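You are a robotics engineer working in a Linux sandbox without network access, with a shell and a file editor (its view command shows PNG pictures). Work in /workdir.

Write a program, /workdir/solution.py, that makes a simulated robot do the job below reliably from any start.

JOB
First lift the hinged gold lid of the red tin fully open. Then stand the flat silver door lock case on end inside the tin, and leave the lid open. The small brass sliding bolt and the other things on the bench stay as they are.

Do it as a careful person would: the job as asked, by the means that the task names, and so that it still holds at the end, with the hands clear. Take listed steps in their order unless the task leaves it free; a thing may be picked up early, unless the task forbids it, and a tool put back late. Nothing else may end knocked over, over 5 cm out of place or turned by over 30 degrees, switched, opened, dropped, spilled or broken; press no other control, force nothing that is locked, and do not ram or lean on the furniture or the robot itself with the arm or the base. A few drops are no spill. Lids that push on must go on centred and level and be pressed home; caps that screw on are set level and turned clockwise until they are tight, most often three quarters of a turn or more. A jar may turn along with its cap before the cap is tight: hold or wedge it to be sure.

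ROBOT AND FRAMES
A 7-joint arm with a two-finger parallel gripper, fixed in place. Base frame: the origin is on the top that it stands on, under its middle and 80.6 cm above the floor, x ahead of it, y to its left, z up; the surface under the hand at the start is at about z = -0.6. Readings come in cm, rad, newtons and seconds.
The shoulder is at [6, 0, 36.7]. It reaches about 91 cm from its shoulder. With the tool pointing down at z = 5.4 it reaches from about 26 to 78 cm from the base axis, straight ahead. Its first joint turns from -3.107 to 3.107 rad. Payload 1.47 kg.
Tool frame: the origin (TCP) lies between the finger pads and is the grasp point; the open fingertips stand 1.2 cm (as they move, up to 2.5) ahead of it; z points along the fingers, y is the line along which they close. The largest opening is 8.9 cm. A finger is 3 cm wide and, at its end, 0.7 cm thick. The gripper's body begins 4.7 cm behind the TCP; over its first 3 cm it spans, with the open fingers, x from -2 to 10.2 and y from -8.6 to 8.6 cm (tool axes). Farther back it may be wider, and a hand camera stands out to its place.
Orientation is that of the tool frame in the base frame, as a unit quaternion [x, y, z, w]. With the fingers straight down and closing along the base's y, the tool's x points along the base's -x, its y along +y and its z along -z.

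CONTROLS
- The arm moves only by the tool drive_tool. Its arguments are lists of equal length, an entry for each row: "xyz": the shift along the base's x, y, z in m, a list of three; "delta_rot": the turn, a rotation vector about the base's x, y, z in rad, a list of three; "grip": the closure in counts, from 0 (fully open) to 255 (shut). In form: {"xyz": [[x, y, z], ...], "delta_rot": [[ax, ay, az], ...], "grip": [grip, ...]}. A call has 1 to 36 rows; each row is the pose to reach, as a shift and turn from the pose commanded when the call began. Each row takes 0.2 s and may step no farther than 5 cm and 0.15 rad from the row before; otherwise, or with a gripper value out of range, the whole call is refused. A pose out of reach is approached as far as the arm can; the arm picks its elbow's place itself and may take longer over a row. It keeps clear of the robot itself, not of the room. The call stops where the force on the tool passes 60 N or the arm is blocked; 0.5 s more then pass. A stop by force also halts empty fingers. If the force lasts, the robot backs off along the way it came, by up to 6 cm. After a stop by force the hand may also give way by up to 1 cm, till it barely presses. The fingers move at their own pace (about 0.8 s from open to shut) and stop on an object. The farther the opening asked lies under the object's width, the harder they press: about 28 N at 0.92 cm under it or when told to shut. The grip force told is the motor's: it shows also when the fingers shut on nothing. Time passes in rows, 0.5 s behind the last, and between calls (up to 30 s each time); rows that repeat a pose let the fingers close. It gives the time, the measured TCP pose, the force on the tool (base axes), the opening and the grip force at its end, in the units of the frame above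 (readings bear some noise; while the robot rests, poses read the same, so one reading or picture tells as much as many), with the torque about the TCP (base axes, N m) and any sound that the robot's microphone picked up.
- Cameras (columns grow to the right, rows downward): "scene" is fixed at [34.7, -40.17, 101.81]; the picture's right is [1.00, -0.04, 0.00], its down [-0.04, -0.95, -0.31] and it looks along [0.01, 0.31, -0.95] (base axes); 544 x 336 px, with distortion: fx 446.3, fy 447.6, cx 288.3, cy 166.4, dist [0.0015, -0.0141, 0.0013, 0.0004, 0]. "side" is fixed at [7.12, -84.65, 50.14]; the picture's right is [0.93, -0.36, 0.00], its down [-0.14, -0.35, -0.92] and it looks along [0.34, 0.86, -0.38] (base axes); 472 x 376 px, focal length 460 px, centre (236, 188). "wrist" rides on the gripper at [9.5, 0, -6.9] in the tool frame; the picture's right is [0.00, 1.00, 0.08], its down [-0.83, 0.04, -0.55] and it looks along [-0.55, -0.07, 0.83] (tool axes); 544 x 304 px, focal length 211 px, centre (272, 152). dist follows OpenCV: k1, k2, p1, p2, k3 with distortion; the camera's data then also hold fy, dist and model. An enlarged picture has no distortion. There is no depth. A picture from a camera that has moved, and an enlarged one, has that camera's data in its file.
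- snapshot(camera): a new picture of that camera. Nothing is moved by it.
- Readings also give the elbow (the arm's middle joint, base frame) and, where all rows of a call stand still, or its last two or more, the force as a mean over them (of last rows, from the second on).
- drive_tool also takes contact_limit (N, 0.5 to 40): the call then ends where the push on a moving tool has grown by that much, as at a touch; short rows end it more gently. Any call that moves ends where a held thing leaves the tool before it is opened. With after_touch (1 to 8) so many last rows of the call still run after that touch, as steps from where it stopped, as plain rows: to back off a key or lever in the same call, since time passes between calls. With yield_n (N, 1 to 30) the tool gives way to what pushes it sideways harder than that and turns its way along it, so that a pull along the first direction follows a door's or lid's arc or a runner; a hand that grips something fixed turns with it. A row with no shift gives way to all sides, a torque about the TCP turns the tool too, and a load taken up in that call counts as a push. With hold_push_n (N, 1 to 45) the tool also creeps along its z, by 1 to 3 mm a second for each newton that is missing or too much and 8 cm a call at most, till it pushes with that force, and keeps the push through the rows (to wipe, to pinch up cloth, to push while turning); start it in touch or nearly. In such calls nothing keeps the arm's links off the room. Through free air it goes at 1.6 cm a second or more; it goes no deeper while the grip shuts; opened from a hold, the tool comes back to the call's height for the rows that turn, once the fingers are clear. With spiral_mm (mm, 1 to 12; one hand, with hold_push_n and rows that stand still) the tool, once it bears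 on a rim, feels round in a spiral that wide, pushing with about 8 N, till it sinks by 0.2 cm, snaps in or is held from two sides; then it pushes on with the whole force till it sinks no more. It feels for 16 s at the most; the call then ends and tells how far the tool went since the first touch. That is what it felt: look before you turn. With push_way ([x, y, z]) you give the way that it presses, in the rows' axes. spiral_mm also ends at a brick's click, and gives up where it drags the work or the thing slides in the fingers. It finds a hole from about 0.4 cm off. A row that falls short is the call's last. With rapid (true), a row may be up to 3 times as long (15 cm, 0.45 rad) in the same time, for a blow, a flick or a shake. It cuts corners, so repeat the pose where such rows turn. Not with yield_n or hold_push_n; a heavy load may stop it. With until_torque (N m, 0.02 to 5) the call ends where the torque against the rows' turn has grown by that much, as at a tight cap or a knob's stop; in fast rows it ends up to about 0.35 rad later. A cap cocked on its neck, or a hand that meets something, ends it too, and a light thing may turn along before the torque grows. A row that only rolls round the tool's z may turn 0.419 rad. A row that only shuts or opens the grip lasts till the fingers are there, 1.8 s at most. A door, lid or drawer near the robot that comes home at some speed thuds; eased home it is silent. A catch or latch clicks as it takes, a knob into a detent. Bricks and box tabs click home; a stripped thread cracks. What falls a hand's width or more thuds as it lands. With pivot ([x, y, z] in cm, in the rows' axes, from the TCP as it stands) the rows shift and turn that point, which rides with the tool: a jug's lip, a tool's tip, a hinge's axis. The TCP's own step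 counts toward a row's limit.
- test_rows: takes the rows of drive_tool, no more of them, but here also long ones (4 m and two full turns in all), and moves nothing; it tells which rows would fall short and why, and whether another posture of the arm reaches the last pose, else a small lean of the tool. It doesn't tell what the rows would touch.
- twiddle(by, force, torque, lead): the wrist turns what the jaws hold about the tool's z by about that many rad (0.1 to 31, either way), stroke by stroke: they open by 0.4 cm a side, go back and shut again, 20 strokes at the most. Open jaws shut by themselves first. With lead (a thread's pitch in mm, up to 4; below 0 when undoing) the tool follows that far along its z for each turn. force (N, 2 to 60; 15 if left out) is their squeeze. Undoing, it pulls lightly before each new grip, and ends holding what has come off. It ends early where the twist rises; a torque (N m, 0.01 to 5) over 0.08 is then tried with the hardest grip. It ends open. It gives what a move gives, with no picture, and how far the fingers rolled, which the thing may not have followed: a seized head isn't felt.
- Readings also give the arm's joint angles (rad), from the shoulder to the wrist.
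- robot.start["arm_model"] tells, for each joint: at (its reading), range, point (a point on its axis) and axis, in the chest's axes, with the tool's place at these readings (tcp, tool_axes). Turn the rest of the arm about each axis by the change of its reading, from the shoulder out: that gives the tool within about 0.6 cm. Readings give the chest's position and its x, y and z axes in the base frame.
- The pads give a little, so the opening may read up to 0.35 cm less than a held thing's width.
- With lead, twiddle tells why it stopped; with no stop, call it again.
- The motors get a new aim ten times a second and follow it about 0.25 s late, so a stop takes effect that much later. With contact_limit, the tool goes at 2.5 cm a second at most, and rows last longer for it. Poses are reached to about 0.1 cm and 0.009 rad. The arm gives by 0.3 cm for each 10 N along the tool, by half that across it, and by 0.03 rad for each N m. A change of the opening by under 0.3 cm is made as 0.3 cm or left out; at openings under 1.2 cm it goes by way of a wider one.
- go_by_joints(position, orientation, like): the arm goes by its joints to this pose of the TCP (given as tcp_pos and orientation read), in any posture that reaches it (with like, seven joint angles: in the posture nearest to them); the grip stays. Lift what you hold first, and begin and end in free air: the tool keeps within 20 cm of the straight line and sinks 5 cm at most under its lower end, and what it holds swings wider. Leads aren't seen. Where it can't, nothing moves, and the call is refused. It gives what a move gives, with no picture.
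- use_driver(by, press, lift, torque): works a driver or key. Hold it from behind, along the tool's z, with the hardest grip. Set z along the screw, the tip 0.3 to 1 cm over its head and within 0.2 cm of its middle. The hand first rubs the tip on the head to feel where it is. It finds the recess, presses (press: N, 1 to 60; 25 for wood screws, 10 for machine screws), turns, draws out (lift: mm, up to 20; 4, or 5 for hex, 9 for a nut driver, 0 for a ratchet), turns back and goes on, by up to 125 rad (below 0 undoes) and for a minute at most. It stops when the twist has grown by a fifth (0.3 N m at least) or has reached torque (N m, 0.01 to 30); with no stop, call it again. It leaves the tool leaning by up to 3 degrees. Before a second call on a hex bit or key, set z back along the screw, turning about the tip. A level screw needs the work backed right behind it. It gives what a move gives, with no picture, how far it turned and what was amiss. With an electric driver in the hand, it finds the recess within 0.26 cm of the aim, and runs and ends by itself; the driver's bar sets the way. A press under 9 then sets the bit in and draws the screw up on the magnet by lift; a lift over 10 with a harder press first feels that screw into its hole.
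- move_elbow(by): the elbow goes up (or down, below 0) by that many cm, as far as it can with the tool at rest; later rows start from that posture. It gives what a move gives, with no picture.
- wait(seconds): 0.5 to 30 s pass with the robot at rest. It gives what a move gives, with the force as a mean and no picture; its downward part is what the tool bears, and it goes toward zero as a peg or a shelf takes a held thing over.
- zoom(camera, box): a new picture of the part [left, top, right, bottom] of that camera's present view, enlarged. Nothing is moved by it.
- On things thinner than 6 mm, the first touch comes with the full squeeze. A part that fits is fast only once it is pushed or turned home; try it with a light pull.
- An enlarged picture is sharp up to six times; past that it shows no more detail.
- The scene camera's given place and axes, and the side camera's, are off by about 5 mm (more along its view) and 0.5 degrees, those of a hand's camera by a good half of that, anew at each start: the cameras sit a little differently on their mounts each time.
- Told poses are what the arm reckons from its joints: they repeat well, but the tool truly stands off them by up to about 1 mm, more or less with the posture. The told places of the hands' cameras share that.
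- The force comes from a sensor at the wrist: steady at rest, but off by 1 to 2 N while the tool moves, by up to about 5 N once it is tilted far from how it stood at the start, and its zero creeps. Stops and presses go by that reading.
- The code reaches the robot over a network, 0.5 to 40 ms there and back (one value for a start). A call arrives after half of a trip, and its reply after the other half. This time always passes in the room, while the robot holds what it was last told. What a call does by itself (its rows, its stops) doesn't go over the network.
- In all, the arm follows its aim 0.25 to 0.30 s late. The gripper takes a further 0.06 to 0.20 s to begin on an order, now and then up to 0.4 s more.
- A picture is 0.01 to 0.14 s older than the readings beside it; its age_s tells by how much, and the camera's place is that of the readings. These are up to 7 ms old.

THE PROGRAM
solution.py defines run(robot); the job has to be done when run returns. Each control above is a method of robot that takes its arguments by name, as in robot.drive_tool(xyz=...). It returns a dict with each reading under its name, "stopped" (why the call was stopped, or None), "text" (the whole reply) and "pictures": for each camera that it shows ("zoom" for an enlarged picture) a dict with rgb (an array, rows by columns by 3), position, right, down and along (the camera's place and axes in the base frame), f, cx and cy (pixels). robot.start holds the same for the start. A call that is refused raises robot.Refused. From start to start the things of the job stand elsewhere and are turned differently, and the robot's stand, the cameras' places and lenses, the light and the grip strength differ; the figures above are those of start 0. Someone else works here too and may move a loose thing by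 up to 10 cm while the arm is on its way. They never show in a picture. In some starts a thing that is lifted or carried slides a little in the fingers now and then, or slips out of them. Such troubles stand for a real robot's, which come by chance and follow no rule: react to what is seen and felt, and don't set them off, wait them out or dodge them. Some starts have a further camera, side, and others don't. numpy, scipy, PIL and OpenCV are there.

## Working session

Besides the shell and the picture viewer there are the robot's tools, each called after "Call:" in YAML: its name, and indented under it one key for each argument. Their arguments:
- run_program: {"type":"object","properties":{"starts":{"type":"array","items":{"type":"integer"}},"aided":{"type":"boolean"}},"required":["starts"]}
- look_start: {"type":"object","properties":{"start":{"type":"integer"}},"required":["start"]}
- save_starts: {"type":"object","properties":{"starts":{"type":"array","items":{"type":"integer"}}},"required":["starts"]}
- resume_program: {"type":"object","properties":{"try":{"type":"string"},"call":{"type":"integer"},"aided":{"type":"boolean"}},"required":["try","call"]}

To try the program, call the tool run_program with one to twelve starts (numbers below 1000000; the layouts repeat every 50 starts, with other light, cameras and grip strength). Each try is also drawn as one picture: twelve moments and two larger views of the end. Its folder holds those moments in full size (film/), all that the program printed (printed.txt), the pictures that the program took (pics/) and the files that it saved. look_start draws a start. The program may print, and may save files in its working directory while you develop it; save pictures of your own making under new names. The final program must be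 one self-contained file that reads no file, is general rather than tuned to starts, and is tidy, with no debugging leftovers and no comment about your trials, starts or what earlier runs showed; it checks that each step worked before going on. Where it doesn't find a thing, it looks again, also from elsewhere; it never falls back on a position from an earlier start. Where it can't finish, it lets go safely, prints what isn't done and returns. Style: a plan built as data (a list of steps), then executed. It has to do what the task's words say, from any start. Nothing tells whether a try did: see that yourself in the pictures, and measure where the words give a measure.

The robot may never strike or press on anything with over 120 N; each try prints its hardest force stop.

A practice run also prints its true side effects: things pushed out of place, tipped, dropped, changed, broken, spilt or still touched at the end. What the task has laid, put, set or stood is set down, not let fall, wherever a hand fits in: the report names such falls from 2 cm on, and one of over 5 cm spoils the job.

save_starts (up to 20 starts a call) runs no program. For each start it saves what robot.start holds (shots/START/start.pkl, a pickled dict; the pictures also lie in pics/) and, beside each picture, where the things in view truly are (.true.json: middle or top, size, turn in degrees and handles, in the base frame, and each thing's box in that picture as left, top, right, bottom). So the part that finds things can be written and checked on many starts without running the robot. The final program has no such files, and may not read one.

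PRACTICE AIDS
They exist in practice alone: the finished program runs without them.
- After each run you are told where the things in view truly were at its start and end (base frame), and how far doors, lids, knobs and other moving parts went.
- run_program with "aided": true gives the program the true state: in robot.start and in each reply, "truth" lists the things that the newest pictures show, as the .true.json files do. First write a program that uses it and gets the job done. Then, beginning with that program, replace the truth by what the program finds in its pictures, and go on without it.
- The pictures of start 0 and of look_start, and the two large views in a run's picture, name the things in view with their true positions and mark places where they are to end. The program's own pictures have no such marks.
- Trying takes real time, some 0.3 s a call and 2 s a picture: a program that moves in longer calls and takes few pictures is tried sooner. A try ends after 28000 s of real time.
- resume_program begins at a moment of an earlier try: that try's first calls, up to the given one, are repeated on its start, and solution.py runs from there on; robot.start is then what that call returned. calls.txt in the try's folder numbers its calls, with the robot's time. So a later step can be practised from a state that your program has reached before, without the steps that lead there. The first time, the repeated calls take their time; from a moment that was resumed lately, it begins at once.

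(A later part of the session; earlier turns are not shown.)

```bash
cd /workdir && cat src/g_job.py
```

```text
# ---------------------------------------------------------------- looking

class Eyes:
    """Takes the pictures."""

    def __init__(self, arm):
        self.arm, self.robot = arm, arm.robot
        self.first = self.robot.start["pictures"]
        self.correction, self.is_checked = np.eye(4), False

    @staticmethod
    def view(picture, pose, screens=()):
        return View(picture["rgb"], pose, picture["f"], (picture["cx"], picture["cy"]), screens)

    def correct(self, motion):
        """The wrist camera truly sits where this motion in the tool frame takes it."""
        self.correction, self.arm.camera = motion @ self.correction, motion @ self.arm.camera

    def correct_by_fingers(self):
        pictures = [self.robot.snapshot(camera="wrist")["pictures"]["wrist"]]
        if abs(self.robot.start["finger_gap"] - self.arm.gap) < 0.1:
            pictures.append(self.first["wrist"])
        fit = fit_fingers([self.view(picture, self.arm.camera) for picture in pictures], self.arm.gap)
        if fit.share() < 0.25:
            raise Trouble("the fingers do not show clearly")
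        self.correct(shift(*-fit.state))

    def fixed(self):
        """Views of the fixed cameras, taken as enlargements because those have no distortion."""
        for name, first in self.first.items():
            if name != "wrist":
                picture = self.robot.zoom(camera=name, box=[0, 0, *first["rgb"].shape[1::-1]])["pictures"]["zoom"]
                yield self.view(picture, camera_pose(picture))

    def framing(self, points):
        """The box of the wrist picture that shows the points with a margin."""
        first = self.first["wrist"]
        local = apply(inverse(self.arm.pose @ self.arm.camera), points)
        pixels = (first["cx"], first["cy"]) + first["f"] * local[:, :2] / np.maximum(local[:, 2:], 1)
        whole = np.array(first["rgb"].shape[1::-1])
        size = whole * np.clip(((np.ptp(pixels, axis=0) + 50) / whole).max(), 0.55, 1)
        corner = np.clip((pixels.min(0) + pixels.max(0) - size) / 2, 0, whole - size)
        return [int(round(value)) for value in (*corner, *corner + size)]

    def wrist(self, around=None, screens=(), load_hides=True):
        """A view of the wrist camera, enlarged around some points if they are given."""
        arm = self.arm
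        arm.wait()
        if around is None:
            picture = self.robot.snapshot(camera="wrist")["pictures"]["wrist"]
        else:
            picture = self.robot.zoom(camera="wrist", box=self.framing(around))["pictures"]["zoom"]
        screens = [*screens, *Fingers(arm.pose, arm.gap).blocks()]
        if arm.load and load_hides:
            screens += Lock(arm.pose @ arm.load.pose, arm.load.scale).screens()
        return self.view(picture, arm.pose @ self.correction @ inverse(arm.pose) @ camera_pose(picture), screens)


# ---------------------------------------------------------------- the job

# Places on the bench to look at in a search: bearing from the shoulder in degrees, and distance.
LOOKOUTS = [(-30, 58), (15, 62), (-75, 52), (-30, 38), (-15, 78), (60, 55), (-55, 75), (-115, 50)]


class Job:
    """What is known of the bench, and the actions of the plan."""

    def __init__(self, robot):
        self.arm = Arm(robot)
        self.eyes = Eyes(self.arm)
        self.bench = 0.0
        self.tin, self.tin_is_seen = None, False
        self.full_swings = 0
        self.lock, self.lock_is_seen = None, False
        self.free_place = None
        self.way_out = None
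        self.neighbours = []
        self.pick = None
        self.setbacks = 0

    def obstacles(self, tin=None):
        tin = tin or self.tin
        if tin is None:
            return [level(self.bench + 2.2 * Tin.HEIGHT)]
        blocks = [*tin.blocks(), *self.neighbours, level(self.bench + (CLUTTER if self.arm.load else TALL))]
        return blocks if self.tin_is_seen else [*blocks, tin.sweep()]

    def begin(self, options):
        """Travel to the start of the best option that the arm can follow. After setbacks others come first."""
        options = deque(islice(options, 12))
        options.rotate(-3 * max(self.setbacks - 1, 0))
        for option in options:
            if self.arm.travel(option.joints, self.obstacles()) and self.arm.can_glide(option.path):
                return option
        raise Trouble("the hand finds no clear way there")

    def look_at(self, target, sights, tin=None):
        """Sights are (azimuth from the target's bearing, dip) in degrees, and distance."""
        bearing = self.arm.chain.bearing(target)
        sights = [(bearing + azimuth * DEG, dip * DEG, distance) for azimuth, dip, distance in sights]
        return self.arm.aim(target, sights, self.obstacles(tin))

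    def go_to_lookout(self, bearing, distance, dips=(55, 70, 85), rolls=(-20, 20, 160, 180, 200)):
        target = self.arm.chain.points[0] * (1, 1, 0) + apply(turn(Z, bearing * DEG), distance * X)
        return self.arm.aim(target, [(bearing * DEG, dip * DEG, 56) for dip in dips], self.obstacles(), rolls)

    def far_views(self):
        """Views of the bench from one place after another."""
        for lookout in LOOKOUTS:
            if self.go_to_lookout(*lookout):
                yield self.eyes.wrist()
                yield from self.eyes.fixed()

    def calibrate(self):
        """Find the wrist camera's shift from its told place by the fingers, and its tilt by turning it upside down."""
        lookout, views, tools = LOOKOUTS[self.setbacks], [], []
        self.go_to_lookout(*lookout, [65])
        self.eyes.correct_by_fingers()
        for rolls in ((140, 180, 220), (-20, 20)):
            if not self.go_to_lookout(*lookout, [65], rolls):
                raise Trouble("it cannot be turned round")
            views.append(self.eyes.wrist())
            tools.append(self.arm.pose)
        self.eyes.correct(fit_tilt(views, tools))
        self.eyes.is_checked = True

    # ---- the tin

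    def tin_guesses(self):
        if self.tin:
            yield self.tin
        for view in self.far_views():
            yield from spot_tins(view, self.bench)[:1]

    def find_tin(self):
        for guess in self.tin_guesses():
            corners = np.vstack([block.corners() for block in guess.blocks()])
            middle, distance = (corners.min(0) + corners.max(0)) / 2, 21 + 0.75 * np.ptp(corners[:, 2])
            sides = [[(side * azimuth, dip, distance) for azimuth, dip in ((60, 45), (45, 45), (25, 45), (45, 65))]
                     for side in (1, -1)]
            views = [self.eyes.wrist(corners, self.neighbours) for side in sides if self.look_at(middle, side, guess)]
            fit = fit_tin(views, guess.state, self.bench, self.tin) if len(views) >= (1 if self.tin else 2) else None
            if fit and fit.share() > 0.33:
                self.tin, self.tin_is_seen, self.bench = fit.thing, True, fit.state[2]
                return
        raise Trouble("it is nowhere to be seen")

    def tin_is_in_place(self):
        fit = Fit(Tin, self.tin.state, (0.2, 0.2, 0.1, 0.01, 0.003, 0.015), [self.eyes.wrist()]).refine(5)
        return fit.share() > 0.25 and np.linalg.norm((fit.state - self.tin.state)[:3]) < 0.6

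    def lid_is_open(self):
        """A lid that stops short time and again is at its stop. Till the hand is free again, less will do."""
        allowed = (20 if self.arm.load else 1 + 1.5 * self.full_swings) * DEG
        return self.tin is not None and self.tin.angle > Tin.FULLY_OPEN - allowed

    def swing_lid(self):
        arm, tin = self.arm, self.tin
        self.put_back()
        arm.jaws(4.5)
        stroke = self.begin(lid_strokes(arm, tin, self.neighbours))
        near, grasp, *arc = stroke.path[1:]
        self.tin_is_seen = False
        arm.jaws(stroke.opening)
        try:
            for pose in (near, grasp):
                if arm.feel(pose, step=0.5) > 0.3 or not self.tin_is_in_place():
                    raise Trouble("the lid is not where it was")
            arm.jaws(0)
            if not max(stroke.width - 0.4, 0.15) < arm.gap < stroke.width + 0.5:
                raise Trouble("the fingers missed the lid")
            stopped = arm.glide(arc, 1.5, 0.06)
            swung = np.linalg.norm(difference(grasp, arm.pose)[1])
            self.tin = Tin((*tin.state[:5], min(tin.angle + swung, Tin.FULLY_OPEN)))
            if stopped:
                raise Trouble("the swing was stopped")
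            self.full_swings += stroke.angle > Tin.FULLY_OPEN
            relaxed = tin.lid_pose(min(stroke.angle, Tin.FULLY_OPEN + OVERSWING / 2))
            arm.glide([relaxed @ inverse(tin.lid_pose(stroke.angle)) @ arc[-1]])
        finally:
            arm.jaws(stroke.opening)
            away = arm.pose @ shift(0, 0, -4)
            arm.glide([away, shift(0, 0, 6) @ away], 1.2)

    # ---- the lock on the bench

    def lock_guesses(self):
        if self.lock:
            yield np.append(self.lock.middle()[:2], self.bench)
        for view in self.far_views():
            yield from [fit.state[:3] for fit in spot_locks(view, self.bench)[:1] if fit.score() > 18]

    def lock_is_by_tin(self, distance):
        return self.lock is not None and np.linalg.norm(self.lock.middle()[:2] - self.tin.state[:2]) < distance

    def lock_stands_in_tin(self):
        return self.lock_is_seen and self.lock_is_by_tin(Tin.HALF) and abs(self.lock.pose[2, 0]) > np.cos(40 * DEG)

    def find_lock(self):
        lock = (self.pick and self.lock_is_by_tin(12) and self.seek_lock_in_tin()) or self.seek_lock_on_bench()
        if lock is None:
            raise Trouble("it is nowhere to be seen")
        if self.lock is None:
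            self.free_place = lock.near_end()
        self.lock, self.lock_is_seen = lock, True

    def seek_lock_in_tin(self):
        tin, views = self.tin, []
        mouth = apply(tin.pose, Tin.HEIGHT * tin.scale * Z)
        for side in (1, -1, 0.3):
            sights = [(tin.state[3] + np.pi + side * azimuth * DEG, dip * DEG, 26)
                      for azimuth, dip in ((35, 60), (70, 60), (50, 80), (100, 60), (130, 65), (160, 70))]
            if self.arm.aim(mouth, sights, self.obstacles()):
                views.append(self.eyes.wrist(ring(*mouth, 8, 8), tin.walls() + tin.lid()))
            if len(views) > 1:
                fit = fit_standing(views, tin, self.pick.load.held_end())
                if fit.share() > 0.33:
                    return fit.thing
        return None

    def seek_lock_on_bench(self):
        screens, bearing = self.tin.blocks(), self.arm.chain.bearing
        for guess in self.lock_guesses():
            if not self.look_at(guess, [(30, dip, 34) for dip in (80, 70, 60)] + [(0, 55, 42), (0, 80, 45)]):
                continue
            views = [self.eyes.wrist(ring(*guess, 14, 8), screens)]
            fits = spot_locks(views[0], self.bench)
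            if not fits or fits[0].share() < 0.25:
                continue
            place = fits[0].thing.middle()
            side = np.sign(wrap(bearing(place) - bearing(self.tin.state)))
            if self.look_at(place, [(side * azimuth, 50, 36) for azimuth in (10, 30, 50, -20)]):
                views.append(self.eyes.wrist(ring(*place, 16, 8), screens))
            flat = best_fit(Fit(fit.build, fit.state, (0.2, 0.2, 0.1, 0.02, 0.01), views) for fit in fits[:6])
            propped = fit_propped(views, Lock(flat.thing.pose, self.tin.scale))
            fit = propped if propped.score() > 1.15 * flat.score() else flat
            if fit.share() > 0.33:
                self.neighbours = find_carton(views, fit.thing, self.bench) or self.neighbours
                return fit.thing
        return None

    def lock_is_in_place(self):
        lock = self.lock
        build = partial(moved_lock, lock=lock, pivot=lock.pose)
        fit = Fit(build, np.zeros(6), (0.2, 0.2, 0.1, 0.003, 0.003, 0.015), [self.eyes.wrist()]).refine(5)
        return fit.share() > 0.3 and np.all(np.abs(fit.state[:3]) < np.add((0.5, 0.35, 0.7), 0.03 * self.setbacks))

    def make_room(self):
        """Draw the lock a little along: back if it was moved, off what the hand met, or to where the hand has room."""
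        arm, lock = self.arm, self.lock
        back = (self.free_place - lock.near_end()) * (1, 1, 0)
        was_moved = 1.5 < np.linalg.norm(back) < 12
        way = back / max(np.linalg.norm(back) / 4, 1) if was_moved else 1.3 * unit(self.way_out)
        moves = [(6, shift(*way))] if way.any() else []
        if not self.way_out.any():
            moves += lock_moves(arm, lock, self.tin, self.neighbours)
        self.way_out = None
        arm.jaws(2)
        drag = self.begin(lock_drags(arm, lock, moves, self.tin, self.neighbours))
        _, near, seat, goal, *away = drag.path
        motion = goal @ inverse(seat)
        if not was_moved:
            self.free_place = apply(motion, lock.near_end())
        self.lock_is_seen = False
        arm.jaws(drag.opening)
        try:
            if arm.feel(near, 0.5) > 0.3 or not self.lock_is_in_place():
                raise Trouble("the lock case is not where it was")
            arm.feel(seat, 0.15)
            arm.jaws(0)
            held = shift(0, 0, -drag.press) @ arm.pose
            arm.glide([held, motion @ held], 0.25, 0.03, contact_limit=25)
            if self.lock_is_in_place():
                raise Trouble("the lock case did not follow the fingers")
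        finally:
            arm.jaws(drag.opening)
            arm.glide([shift(0, 0, 2) @ arm.pose, *away], 1)

    def pick_lock(self):
        arm, lock = self.arm, self.lock
        picks = lock_picks(arm, lock, self.tin, self.neighbours)
        if not picks:
            self.way_out = np.zeros(3)
            raise Trouble("there is no room for the hand")
        arm.jaws(lock.width + LOOSE)
        self.pick = pick = self.begin(picks)
        self.lock_is_seen = False
        try:
            self.come_down(pick)
        except Trouble:
            arm.glide([pose for pose in pick.path[::-1] if pose[2, 3] > arm.pose[2, 3]] or pick.path[:1], 1.2)
            raise
        arm.load = pick.load
        arm.glide(pick.lift[1:], 0.8)
        self.see_load()
        if arm.load.gripped_area() < 0.35 and self.setbacks < 6:
            self.put_back()
            raise Trouble("the fingers hold too little of it")
        self.let_swing()

    def let_swing(self):
        """A lock that hangs in line with the fingers may ask too much reach. It swings on if the hand is tilted."""
        arm = self.arm
        while arm.pose[2, 2] < -0.4 and not lock_settings(arm, arm.load, self.tin, self.neighbours):
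            tilted = shift(0, 0, 4) @ arm.pose @ turn(Y, 20 * DEG)
            if hand_clearance(tilted, arm.balls(), self.tin.blocks()) < 1 or arm.glide([tilted], swing=0.04):
                break
            self.see_load()

    def come_down(self, pick):
        """Go down a pick's path till the fingers touch the bench, make sure that the lock is there, and grip it."""
        arm, lock = self.arm, self.lock
        entry, seat, sunk = pick.path[-1], pick.lift[0], shift(0, 0, -HOVER - 0.6)
        for goal, step, allowed in ((pick.path[-3], 0.5, 0.3), (pick.path[-2], 0.3, 0.3), (sunk @ entry, 0.15, 1.0)):
            blocked = arm.feel(goal, step) > allowed
            if not self.lock_is_in_place():
                raise Trouble("the lock case is not where it was")
            if blocked:
                along = lock.pose[:3, 0]
                self.way_out = np.cross(along, Z) * (arm.probe() @ along)
                raise Trouble("the hand came down on something")
        correction = shift(0, 0, arm.pose[2, 3] + HOVER - entry[2, 3])
        arm.glide([correction @ entry])
        if np.linalg.norm(difference(entry, seat)[1]) > DEG:
            arm.jaws(lock.width + SNUG)
            arm.feel(correction @ seat, limit=8)
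            arm.feel(sunk @ seat, 0.15)
            arm.glide([shift(0, 0, HOVER) @ arm.pose])
        arm.jaws(0)
        if abs(arm.gap - lock.width) > 0.5:
            arm.jaws(lock.width + LOOSE)
            raise Trouble("the fingers missed the lock case")

    # ---- the lock in the hand

    def see_load(self):
        """Measure how the lock sits in the fingers. Tells by how much it has slipped since the last time."""
        arm = self.arm
        fit = fit_held(self.eyes.wrist(load_hides=False), arm.pose, self.pick.load)
        if self.load_is_lost() or fit.share() < 0.3:
            raise Trouble("the lock case does not sit in the fingers as it should")
        before, arm.load = arm.load, Lock(inverse(arm.pose) @ fit.thing.pose, arm.load.scale)
        return np.linalg.norm(apply(arm.load.pose - before.pose, before.outline()), axis=1).max()

    def load_is_lost(self):
        return self.arm.load is not None and self.arm.gap < self.arm.load.width - 1

    def carry_lock(self):
        """Bring the lock over the tin, anew if it has slipped on the way. Gives the way to go on."""
        for _ in range(5):
            setting = self.begin(lock_settings(self.arm, self.arm.load, self.tin, self.neighbours))
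            if self.see_load() < 0.5:
                return setting
        raise Trouble("the lock case keeps slipping")

    def stand_lock(self):
        arm = self.arm
        if self.setbacks % 4 == 3:
            self.put_back()
            raise Trouble("the lock case needs a new grip")
        setting = self.carry_lock()
        top, above, near, seat = setting.path[[0, 2, -2, -1]]
        self.tin_is_seen = False
        try:
            if arm.feel(above, 0.5, limit=3) > 0.3 or not (self.setbacks or self.tin_is_in_place()):
                raise Trouble("the tin is not where it was")
            if arm.feel(near, limit=3) > 0.3 + self.setbacks / 2 or not self.tin_is_in_place():
                raise Trouble("the lock case did not go into the tin")
            arm.feel(shift(0, 0, 0 if setting.short else -0.6) @ seat, 0.08, limit=3)
            if self.load_is_lost():
                raise Trouble("the lock case slipped out")
        except Trouble:
            arm.glide([top], 0.8)
            raise
        self.let_go()
        over_rim, eased, *away = shift(0, 0, max(arm.pose[2, 3] - setting.retreat[0, 2, 3], 0)) @ setting.retreat
        arm.glide([over_rim], 0.2)
        arm.jaws(arm.asked_gap + LOOSE - SNUG)
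        arm.glide([eased], 0.08)
        arm.glide(away, 1)

    def let_go(self):
        arm = self.arm
        arm.jaws(arm.gap + SNUG)
        self.lock, arm.load = Lock(arm.pose @ arm.load.pose, arm.load.scale), None

    def put_back(self):
        """Lay a held lock down where it was picked up. If it droops and touches early, lay it over about its foot."""
        arm, pick = self.arm, self.pick
        if arm.load is None:
            return
        seat, length = pick.lift[0], 11.5 * arm.load.scale
        if not arm.travel(arm.chain.solve(pick.lift[-1:], pick.joints[None], 10)[0][0], self.obstacles()):
            raise Trouble("there is no way to put the lock case back")
        for pose in pick.lift[-2::-1]:
            if arm.feel(pose) > 0.3:
                break
        height = arm.pose[2, 3] - seat[2, 3]
        if height > 1.5:
            ahead, droops = seat[:3, :3] @ pick.load.heading(), np.linspace(np.arcsin(min(height / length, 1)), 0, 6)
            arc = [shift(*length * ((1 - np.cos(droop)) * ahead + np.sin(droop) * Z)) @ seat for droop in droops]
            arm.glide(shift(0, 0, 2) @ [arm.pose, arc[0]], 0.5, contact_limit=10)
            arm.glide(arc, 0.4, contact_limit=25)
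        self.let_go()
        arm.glide(shift(*difference(seat, arm.pose)[0]) @ pick.lift, 0.5, contact_limit=10)

    def take_stock(self):
        """After a setback: is the lock still in the hand?"""
        self.arm.wait()
        if self.load_is_lost():
            self.lock = Lock(shift(*self.arm.pose[:2, 3], self.bench), self.lock.scale)
            self.arm.load, self.tin_is_seen = None, False


# ---------------------------------------------------------------- the plan

# A step is given up after so many tries, or so many setbacks.
Step = namedtuple("Step", "name act is_done tries setbacks")

PLAN = [
    Step("check the wrist camera", Job.calibrate, lambda job: job.eyes.is_checked, 4, 4),
    Step("find the red tin", Job.find_tin, lambda job: job.tin_is_seen, 24, 3),
    Step("find the lock case", Job.find_lock, lambda job: job.lock_is_seen or job.arm.load, 24, 3),
    Step("open the lid fully", Job.swing_lid, Job.lid_is_open, 12, 8),
    Step("make room beside the lock case", Job.make_room, lambda job: job.way_out is None, 8, 8),
    Step("pick up the lock case", Job.pick_lock, lambda job: job.arm.load or job.lock_stands_in_tin(), 14, 12),
    Step("stand the lock case in the tin", Job.stand_lock, Job.lock_stands_in_tin, 10, 8),
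]


def run(robot):
    """Always works at the first step whose result does not hold, so what comes undone is done again."""
    job = Job(robot)
    tries, setbacks = Counter(), Counter()
    while step := next((step for step in PLAN if not step.is_done(job)), None):
        if tries[step] == step.tries or setbacks[step] == step.setbacks:
            with suppress(Trouble, robot.Refused):
                job.put_back()
            print("Not done:", "; ".join(left.name for left in PLAN[PLAN.index(step):] if not left.is_done(job)))
            return
        tries[step] += 1
        job.setbacks = setbacks[step]
        try:
            step.act(job)
        except (Trouble, robot.Refused) as trouble:
            print(f"Could not {step.name}: {trouble}")
            setbacks[step] += 1
            job.take_stock()
    print("Done: the lid is open and the lock case stands in the tin.")
```

```bash
cd /workdir && cat src/f_plans.py
```

```text
# ---------------------------------------------------------------- choosing grasps

CLUTTER = 5.0           # how high small things on the bench may reach
TALL = 16.0             # how high things may reach that were not looked at
OVERSWING = 3 * DEG     # the lid is swung this far past its stop
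STEEP = 70 * DEG        # a hand that dips more than this takes the lock with its camera turned away
HOVER = 0.2             # how high over the bench the fingers shut
LOOSE, SNUG = 1.0, 0.5  # how much wider than the lock the jaws stand on their way, and just before they shut
CANTS = np.array([4, 6, 7.5, 9]) * DEG
DIP_COSTS = {35: 1.5, 40: 0.2, 45: 0, 50: 0.2, 55: 0.35, 60: 0.5, 68: 2, 75: 9, 82: 7.5, 89: 7}

# Each of these begins in a posture, from which the tool follows a path of poses.
Stroke = namedtuple("Stroke", "cost joints path width opening angle")
Pick = namedtuple("Pick", "cost joints path lift load")
Drag = namedtuple("Drag", "cost joints path opening press")
Setting = namedtuple("Setting", "cost joints path short retreat")


def with_postures(arm, drafts, paths, blocks, balls):
    """Each draft with each posture from which the arm can follow its path clear of the blocks, the best first."""
    if not drafts:
        return []
    paths = np.array(paths)
    index, joints = arm.chain.postures(paths[:, 0])
    if not len(index):
        return []
    postures, strain = arm.chain.follow(joints, paths[index])
    room = arm.room(postures, blocks, balls).min(1)
    costs = np.array([draft.cost for draft in drafts])[index] + strain[:, -1] + 0.7 * np.abs(joints[:, 2])
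    costs += np.where(room > 0.4, 1.5 / np.maximum(room, 0.4), np.inf)
    order = np.argsort(costs + 0.2 * np.linalg.norm(joints - arm.joints, axis=1))
    return [drafts[index[best]]._replace(cost=costs[best], joints=joints[best])
            for best in order if np.isfinite(costs[best])]


def pad_grip(facing, slant, point, gap):
    """The tool's pose with the pads' foremost corner at the point.

    The fingers point along the z of `facing`, turned by the slant about its y.
    Where an edge of the pads lies nearly square to that z, they slide along it, to cover the point well.
    """
    side, lean = (1 if slant >= 0 else -1), abs(slant)
    if lean < np.pi / 4:
        slide = -min(PAD_HALF, 0.12 / max(np.tan(lean), 1e-6))
    else:
        slide = min(1.2, 0.12 * abs(np.tan(lean)))
    return (shift(*point) @ facing @ shift(side * slide, 0, 0) @ turn(Y, slant)
            @ shift(side * PAD_HALF, 0, -fingertip(gap)))


def lid_grips(tin):
    """Ways to hold the lid, in its own frame: (tool pose, width held, opening, cost)."""
    (_, _, under), (edge, side, top) = Tin.LID * tin.scale
    tab_low, tab_high = Tin.TAB * tin.scale
    tab_width, tab_thickness = (tab_high - tab_low)[1:]
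    by_sides = turn(Y, -np.pi / 2)
    by_faces = by_sides @ turn(Z, np.pi / 2)
    grips = []
    for slant in np.arange(-90, 91, 15) * DEG:
        tab_root = (edge + 0.22 + 0.16 * abs(np.sin(slant)), 0, (tab_low[2] + tab_high[2]) / 2)
        cost = 0.5 + 0.5 * abs(np.sin(2 * slant))
        grips.append((pad_grip(by_sides, slant, tab_root, tab_width), tab_width, tab_width + 1.6, cost + 0.5))
        grips.append((pad_grip(by_faces, slant, tab_root, tab_thickness), tab_thickness, 1.9, cost + slant ** 4))
    for slant in np.arange(-120, 121, 30) * DEG:
        spot = (edge - 1.6, -np.sign(slant) * (side - 1.6), (under + top) / 2)
        pose = shift(*spot) @ turn(Z, -slant) @ by_faces @ shift(0, 0, -fingertip(top - under))
        grips.append((pose, top - under, 2.0, 0.0))
    return [(pose @ turn(Z, flip), *rest) for pose, *rest in grips for flip in (0, np.pi)]


def lid_strokes(arm, tin, others):
    """Strokes that swing the lid farther open, the best first. A path has two poses of approach, then the arc."""
    grips = lid_grips(tin)
    last = Tin.FULLY_OPEN + OVERSWING
    angles = np.linspace(tin.angle, last, max(int((last - tin.angle) / (6 * DEG)), 0) + 2)
    lid_poses = np.array([tin.lid_pose(angle) for angle in angles])
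    back = shift(0, 0, -4)
    paths, tight = [], []
    for pose, width, opening, _ in grips:
        arc = lid_poses @ pose
        paths.append([shift(0, 0, 7) @ arc[0] @ back, arc[0] @ back, *arc])
        swept = np.concatenate([between(paths[-1][:3], 1, 1), arc])
        room = np.min([hand_clearance(swept, arm.balls(gap), [tin.body()]) for gap in (width, opening)], axis=0)
        tight.append(np.minimum.accumulate(room)[-len(arc):])
    paths, tight = np.array(paths), np.array(tight)
    usable = np.flatnonzero(tight[:, 1] > 0.05)
    index, joints = arm.chain.postures(paths[usable, 0])
    index = usable[index]
    if not len(index):
        return
    postures, strain = arm.chain.follow(joints, paths[index])
    balls = arm.balls(4.5)
    room = np.minimum(arm.room(postures, others + [level(tin.state[2] + CLUTTER)], balls),
                      arm.room(postures, [tin.body()], balls[balls[:, 3] > 1]) + 1)
    room = np.minimum.accumulate(room, 1)
    cost = (strain + np.where(room > 1, 3 / np.maximum(room, 1), np.inf))[:, 2:]
    can_leave = arm.chain.solve((paths[index, 2:] @ back).reshape(-1, 4, 4), postures[:, 2:].reshape(-1, 7), 6)[1]
    cost[~can_leave.reshape(cost.shape) | (tight[index] < 0.05)] = np.inf
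    cost += (np.array([grip[3] for grip in grips])[index] + 0.7 * np.abs(joints[:, 2]))[:, None]
    cost += np.where(angles < last, 3 + 2.5 * np.abs(last - 35 * DEG - angles), 0)
    cost[:, (angles < tin.angle + 20 * DEG) & (angles < last)] = np.inf
    for best in np.argsort(cost.min(1)):
        end = np.argmin(cost[best])
        if np.isinf(cost[best, end]):
            return
        path, (_, width, opening, _) = paths[index[best]], grips[index[best]]
        yield Stroke(cost[best, end], joints[best], path[:end + 3], width, opening, angles[end])


def dipping(dip, gap):
    """The tool's pose that points along x and downwards, with the pads' lowest corners at the origin."""
    return turn(Y, np.pi / 2 + dip) @ turn(Z, np.pi) @ shift(PAD_HALF, 0, -fingertip(gap))


def lock_grip(lock, end, dip):
    """The tool's pose, in the frame of the lock's underside, that holds it across its width near one end.

    The fingers dip towards its middle. They sit so near the end that only their thin tips enter the tin,
    and clear of the latch. A steep hand will lie level beside the tin, so it has its camera on the other side.
    """
    corner = min(3.3 + 2.3 * np.sin(dip) - 0.8 * np.cos(dip), Lock.BODY[1, 0] * lock.scale - 0.4)
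    if dip > STEEP:
        corner = 3.3 * lock.scale + 2 * PAD_HALF * (np.sin(dip) - np.cos(dip))
    if end * lock.pose[2, 2] > 0:
        latch_end, _, latch_top = Lock.LATCH[1] * lock.scale
        overhang = min((latch_top - HOVER) * np.tan(dip), 2 * PAD_HALF * np.sin(dip))
        corner = max(corner, latch_end + 0.35 + overhang)
    spot = turn(Z, np.pi * (end > 0)) @ shift(-corner, 0, HOVER)
    return spot @ dipping(dip, lock.width) @ turn(Z, np.pi * (dip > STEEP))


def best_rise(options, balls, tin, neighbours):
    """Of some (cost, pose), the one that can best be left upwards, straight or slanting: (cost, path)."""
    costs, poses = map(np.array, zip(*options))
    fits = hand_clearance(poses, balls, neighbours + tin.blocks()) > -0.3
    if not fits.any():
        return np.inf, None
    heights = np.array([0, 2, 4, 7, 10, 13])
    slants = [(0, 0, 0), *ring(0, 0, 0, 0.4, 6)[1:]]
    rises = np.array([[shift(*np.multiply(slant, max(height - 2, 0)) + height * Z) for height in heights]
                      for slant in slants])
    paths = rises @ poses[fits, None, None]
    costs = costs[fits, None] + np.linalg.norm(slants, axis=1)
    for blocks, wanted, least in ((tin.blocks(), 1.2, 0.2), (neighbours, 0.45, -0.3)):
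        room = hand_clearance(paths, balls, blocks + STAND)
        costs += 4 * np.maximum(wanted + 0.08 * heights - room, 0).max(-1)
        costs[room.min(-1) < least] = np.inf
    return costs.min(), paths.reshape(-1, len(heights), 4, 4)[np.argmin(costs)]


def pick_drafts(arm, lock, tin, neighbours):
    """Ways for the hand to come down on the lying lock and to lift it, the best first.

    Where a neighbour leaves no room for the knuckles, the hand comes down leaning away from it,
    and then swings the lock's end aside on the bench while it straightens up.
    """
    opening, frame = lock.width + LOOSE, lock.underside()
    open_hand, shut_hand = (balls[balls[:, 3] > 0.45] for balls in (arm.balls(opening), arm.balls(lock.width + SNUG)))
    grips = [(end, lock_grip(lock, end, dip * DEG), cost) for end in (-1, 1) for dip, cost in DIP_COSTS.items()]
    drafts = []
    for index in np.unique(arm.chain.postures([frame @ grip for _, grip, _ in grips])[0]):
        end, grip, cost = grips[index]
        pivot, deeper = shift(-end * 2.8, 0, 0), shift(0, 0, fingertip(lock.width) - fingertip(opening))
        entries, seats = [], []
        for lean in np.arange(-14, 15, 2) * DEG:
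            foot = shift(0, np.sign(lean) * (opening / 2 + 0.5), HOVER)
            leaning = shift(0, -lean, 0) @ foot @ turn(X, -lean) @ inverse(foot)
            entries.append((8 * abs(lean), frame @ leaning @ grip @ deeper))
            seats.append((8 * abs(lean), frame @ pivot @ turn(Z, lean) @ inverse(pivot) @ grip))
        held = Lock(inverse(frame @ grip) @ lock.pose, lock.scale)
        corners = np.vstack([block.corners() for block in held.screens()])
        laden = np.vstack([shut_hand, np.insert(corners, 3, -0.8, axis=1)])
        down_cost, down = best_rise(entries, open_hand, tin, neighbours)
        up_cost, up = best_rise(seats, laden, tin, neighbours)
        if np.isfinite(down_cost + up_cost):
            drafts.append(Pick(cost + down_cost + up_cost, None, down[::-1], up, held))
    return sorted(drafts, key=lambda draft: draft.cost)


def lock_picks(arm, lock, tin, neighbours):
    """Ways to pick up the lying lock from which it can be stood in the tin, the best first."""
    drafts = (draft._replace(cost=draft.cost + setting.cost) for draft in pick_drafts(arm, lock, tin, neighbours)
              for setting in lock_settings(arm, draft.load, tin, neighbours)[:1])
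    drafts, balls = list(islice(drafts, 8)), arm.balls(lock.width + LOOSE)
    blocks = [*neighbours, *tin.blocks(), level(tin.state[2] + CLUTTER)]
    paths = [[*draft.path, *draft.lift] for draft in drafts]
    return with_postures(arm, drafts, paths, blocks, balls[balls[:, 3] > 3.9])


def lock_moves(arm, lock, tin, neighbours):
    """The best small motions of the lock on the bench after which it can be picked up: (cost, motion)."""
    middle, moves = shift(*lock.middle()) @ turn(Z, np.arctan2(lock.pose[1, 0], lock.pose[0, 0])), []
    for along, (rear, front) in product((0, -2, 2, -4, 4), product((0, -1, 1, -2.5, 2.5), repeat=2)):
        motion = middle @ shift(along, (rear + front) / 2, 0) @ turn(Z, (front - rear) / 9) @ inverse(middle)
        moved, size = Lock(motion @ lock.pose, lock.scale), 0.7 * abs(along) + 3 * np.hypot(rear, front)
        if size and clearance(apply(moved.pose, moved.outline()), 0, neighbours + tin.blocks()) > 0:
            moves += [(size + draft.cost, motion) for draft in pick_drafts(arm, moved, tin, neighbours)[:1]]
    return sorted(moves, key=lambda move: move[0])[:8]


def lock_holds(lock):
    """Ways to get a hold on the lying lock: (tool pose, opening on the way there, how deep to press, cost).

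    A pinch of the faceplate's end is sure. Pressing on the lock needs less room, but the fingers may slide.
    """
    holds, upwards = [], 0 if lock.pose[2, 2] > 0 else np.pi
    attitudes = product((0, -20, 20, -35, 35, 180), (0, -14, 14, -28, 28, -36, 36), (32, 50, 70, 88))
    for end, (skew, lean, dip) in product((-1, 1), np.array(list(attitudes)) * DEG):
        along = 6.7 - 0.8 * np.sin(dip) ** 2 * (skew > np.pi / 2)
        spot = lock.pose @ shift(*lock.scale * (Lock.PLATE.mean(0) + along * end * X)) @ turn(Z, np.pi * (end > 0))
        aslant = abs(lean) + 1.5 * abs(np.sin(skew))
        pose = spot @ turn(Z, skew) @ turn(X, upwards + lean) @ dipping(dip, 0)
        holds.append((pose, 1.5 + aslant, 0.0, 8 * aslant + 5 * abs(dip - 55 * DEG)))
    for heading, dip in product(np.arange(0, 360, 20) * DEG, np.array([40, 55, 70]) * DEG):
        holds.append((shift(*lock.near_end() - 0.5 * Z) @ turn(Z, heading) @ dipping(dip, 0), 0.0, 1.0, 14))
    return holds


def lock_drags(arm, lock, moves, tin, neighbours):
    """Ways to draw the lock along the bench by one of some (cost, motion), the best first."""
    drafts, blocks = [], neighbours + tin.blocks()
    rise = np.array([shift(0, 0, height) for height in (0, 4, 10)])
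    for pose, opening, press, cost in lock_holds(lock):
        balls = arm.balls(opening)
        if hand_clearance(rise @ pose, balls, blocks).min() < 0.3:
            continue
        cost += 12 * max(-hand_clearance(pose, balls, lock.screens()[:1]), 0)
        for move_cost, motion in moves:
            path = np.concatenate([rise[::-1] @ pose, rise @ motion @ pose])
            if (room := hand_clearance(between(path, 1, 0.1), balls, blocks).min()) > 0.3:
                drafts.append(Drag(move_cost + cost + 2 / room, None, path, opening, press))
    blocks, balls = [*blocks, level(tin.state[2] + CLUTTER)], arm.balls(0)
    return with_postures(arm, drafts, [draft.path for draft in drafts], blocks, balls[balls[:, 3] > 3.9])


def hanging_tool(held, cant):
    """The tool's pose that holds the lock on end over the origin, its faceplate facing y and canted that way."""
    hanging = turn(X, -cant) @ turn(Y, -held.held_end() * np.pi / 2)
    tool = hanging @ inverse(held.pose)
    pads = apply(tool, (PAD_HALF, 0, fingertip(held.width)))
    return shift(-apply(hanging, Z)[0], -pads[1], -apply(hanging, held.outline())[:, 2].min()) @ tool


def way_to_wall(locks, tin):
    """For poses of the lock in the tin's frame: the way from its back edge to the wall behind it, at the rim."""
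    back = unit(-locks[:, :3, 1] * (1, 1, 0))
    edge = apply(locks, np.array([(0, Lock.BODY[0, 1], z) for z in Lock.BODY[:, 2]]) * tin.scale)
    edge += locks[:, None, :3, 0] * (Tin.HEIGHT * tin.scale - edge[..., 2:]) / locks[:, None, 2:3, 0]
    heading = back[:, None, :2] + 1e-9
    distances = (np.sign(heading) * (Tin.HALF - Tin.WALL) * tin.scale - edge[..., :2]) / heading
    return back * distances.min((1, 2))[:, None]


def lock_settings(arm, held, tin, others):
    """Ways to stand the held lock in the tin, the best first.

    The lock stands on the tip of its faceplate and needs a wall behind its back. So it goes in canted, its heel
    ending at that wall, and on their retreat the opened fingers rise over the rim and ease it upright against the wall.
    Square to the walls, its latch keeps it from sliding far over.
    Where the fingers would jam in the tin's mouth, the path ends a little short of the floor.
    """
    nudges = np.array(list(product(np.linspace(-2, 2, 9), (-0.45, -0.3, -0.15, 0, 0.15), (0, 0.35, 0.7, 1.3))))
    floor, rim = shift(0, 0, Tin.WALL * tin.scale), Tin.HEIGHT * tin.scale
    tools = np.concatenate([np.array([floor @ shift(*nudge) for nudge in nudges]) @ hanging_tool(held, cant)
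                            for cant in CANTS])
    cants, nudges = np.repeat(CANTS, len(nudges)), np.tile(nudges, (len(CANTS), 1))
    hand, opened, outline = arm.balls(held.width + SNUG), arm.balls(held.width + LOOSE), held.outline()
    balls = np.vstack([hand, np.column_stack([apply(held.pose, outline), 0.45 * np.sign(outline[:, 1])])])
    walls, lid = tin.walls(), tin.lid()
    heights = (22.5 * tin.scale, 18 * tin.scale, 14 * tin.scale, 10, 7, 4, 1, 0)
    drafts = []
    for side, skew in product(range(0, 360, 90), (0, -8, 8, -16, 16, -32, 32)):
        facing = turn(Z, (side + skew) * DEG)
        ways = way_to_wall(facing @ tools @ held.pose, tin)
        leans = np.linalg.norm(ways, axis=1) / rim - cants
        poses = tin.pose @ facing @ tools
        room = np.minimum(hand_clearance(poses, balls, walls), hand_clearance(poses, balls, lid[:1]) - 0.2)
        cost = np.where(room > 0.1, 6 * np.maximum(0.5 - room, 0), np.inf)
        cost += np.abs(nudges) @ (0.3, 0, 5) + 25 * np.abs(leans)
        best = np.argmin(cost)
        seat, front = poses[best], (tin.pose @ facing)[:3, 1]
        path = np.array([shift(*0.07 * min(height, heights[2]) * front + height * Z) for height in heights]) @ seat
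        if np.isinf(cost[best]) or hand_clearance(path, balls, lid).min() < 0.25:
            continue
        rise = max(-hand_clearance(facing @ tools[best], hand[hand[:, 3] < 0.45], [level(rim)]), 0)
        over_rim = shift(*rise * (Z + 0.5 * seat[:3, 2] * (1, 1, 0))) @ seat
        way = tin.pose[:3, :3] @ ways[best]
        retreats = np.array([[np.eye(4), *(shift(*part * way + height * Z) for height in heights[:1:-1])]
                             for part in (1, 0.7, 0.4, 0)]) @ over_rim
        shortened = np.argmax(np.append(hand_clearance(retreats[:-1], opened, lid).min(1) > 0.25, True))
        total = cost[best] + shortened + (skew / 10.5) ** 4
        drafts.append(Setting(total, None, path, nudges[best, 2], retreats[shortened]))
    blocks = [*others, *tin.blocks(), level(tin.state[2] + CLUTTER - 1)]
    paths = [[*draft.path, *draft.retreat[:4]] for draft in drafts]
    return with_postures(arm, drafts, paths, blocks, balls[balls[:, 3] > 1])
```

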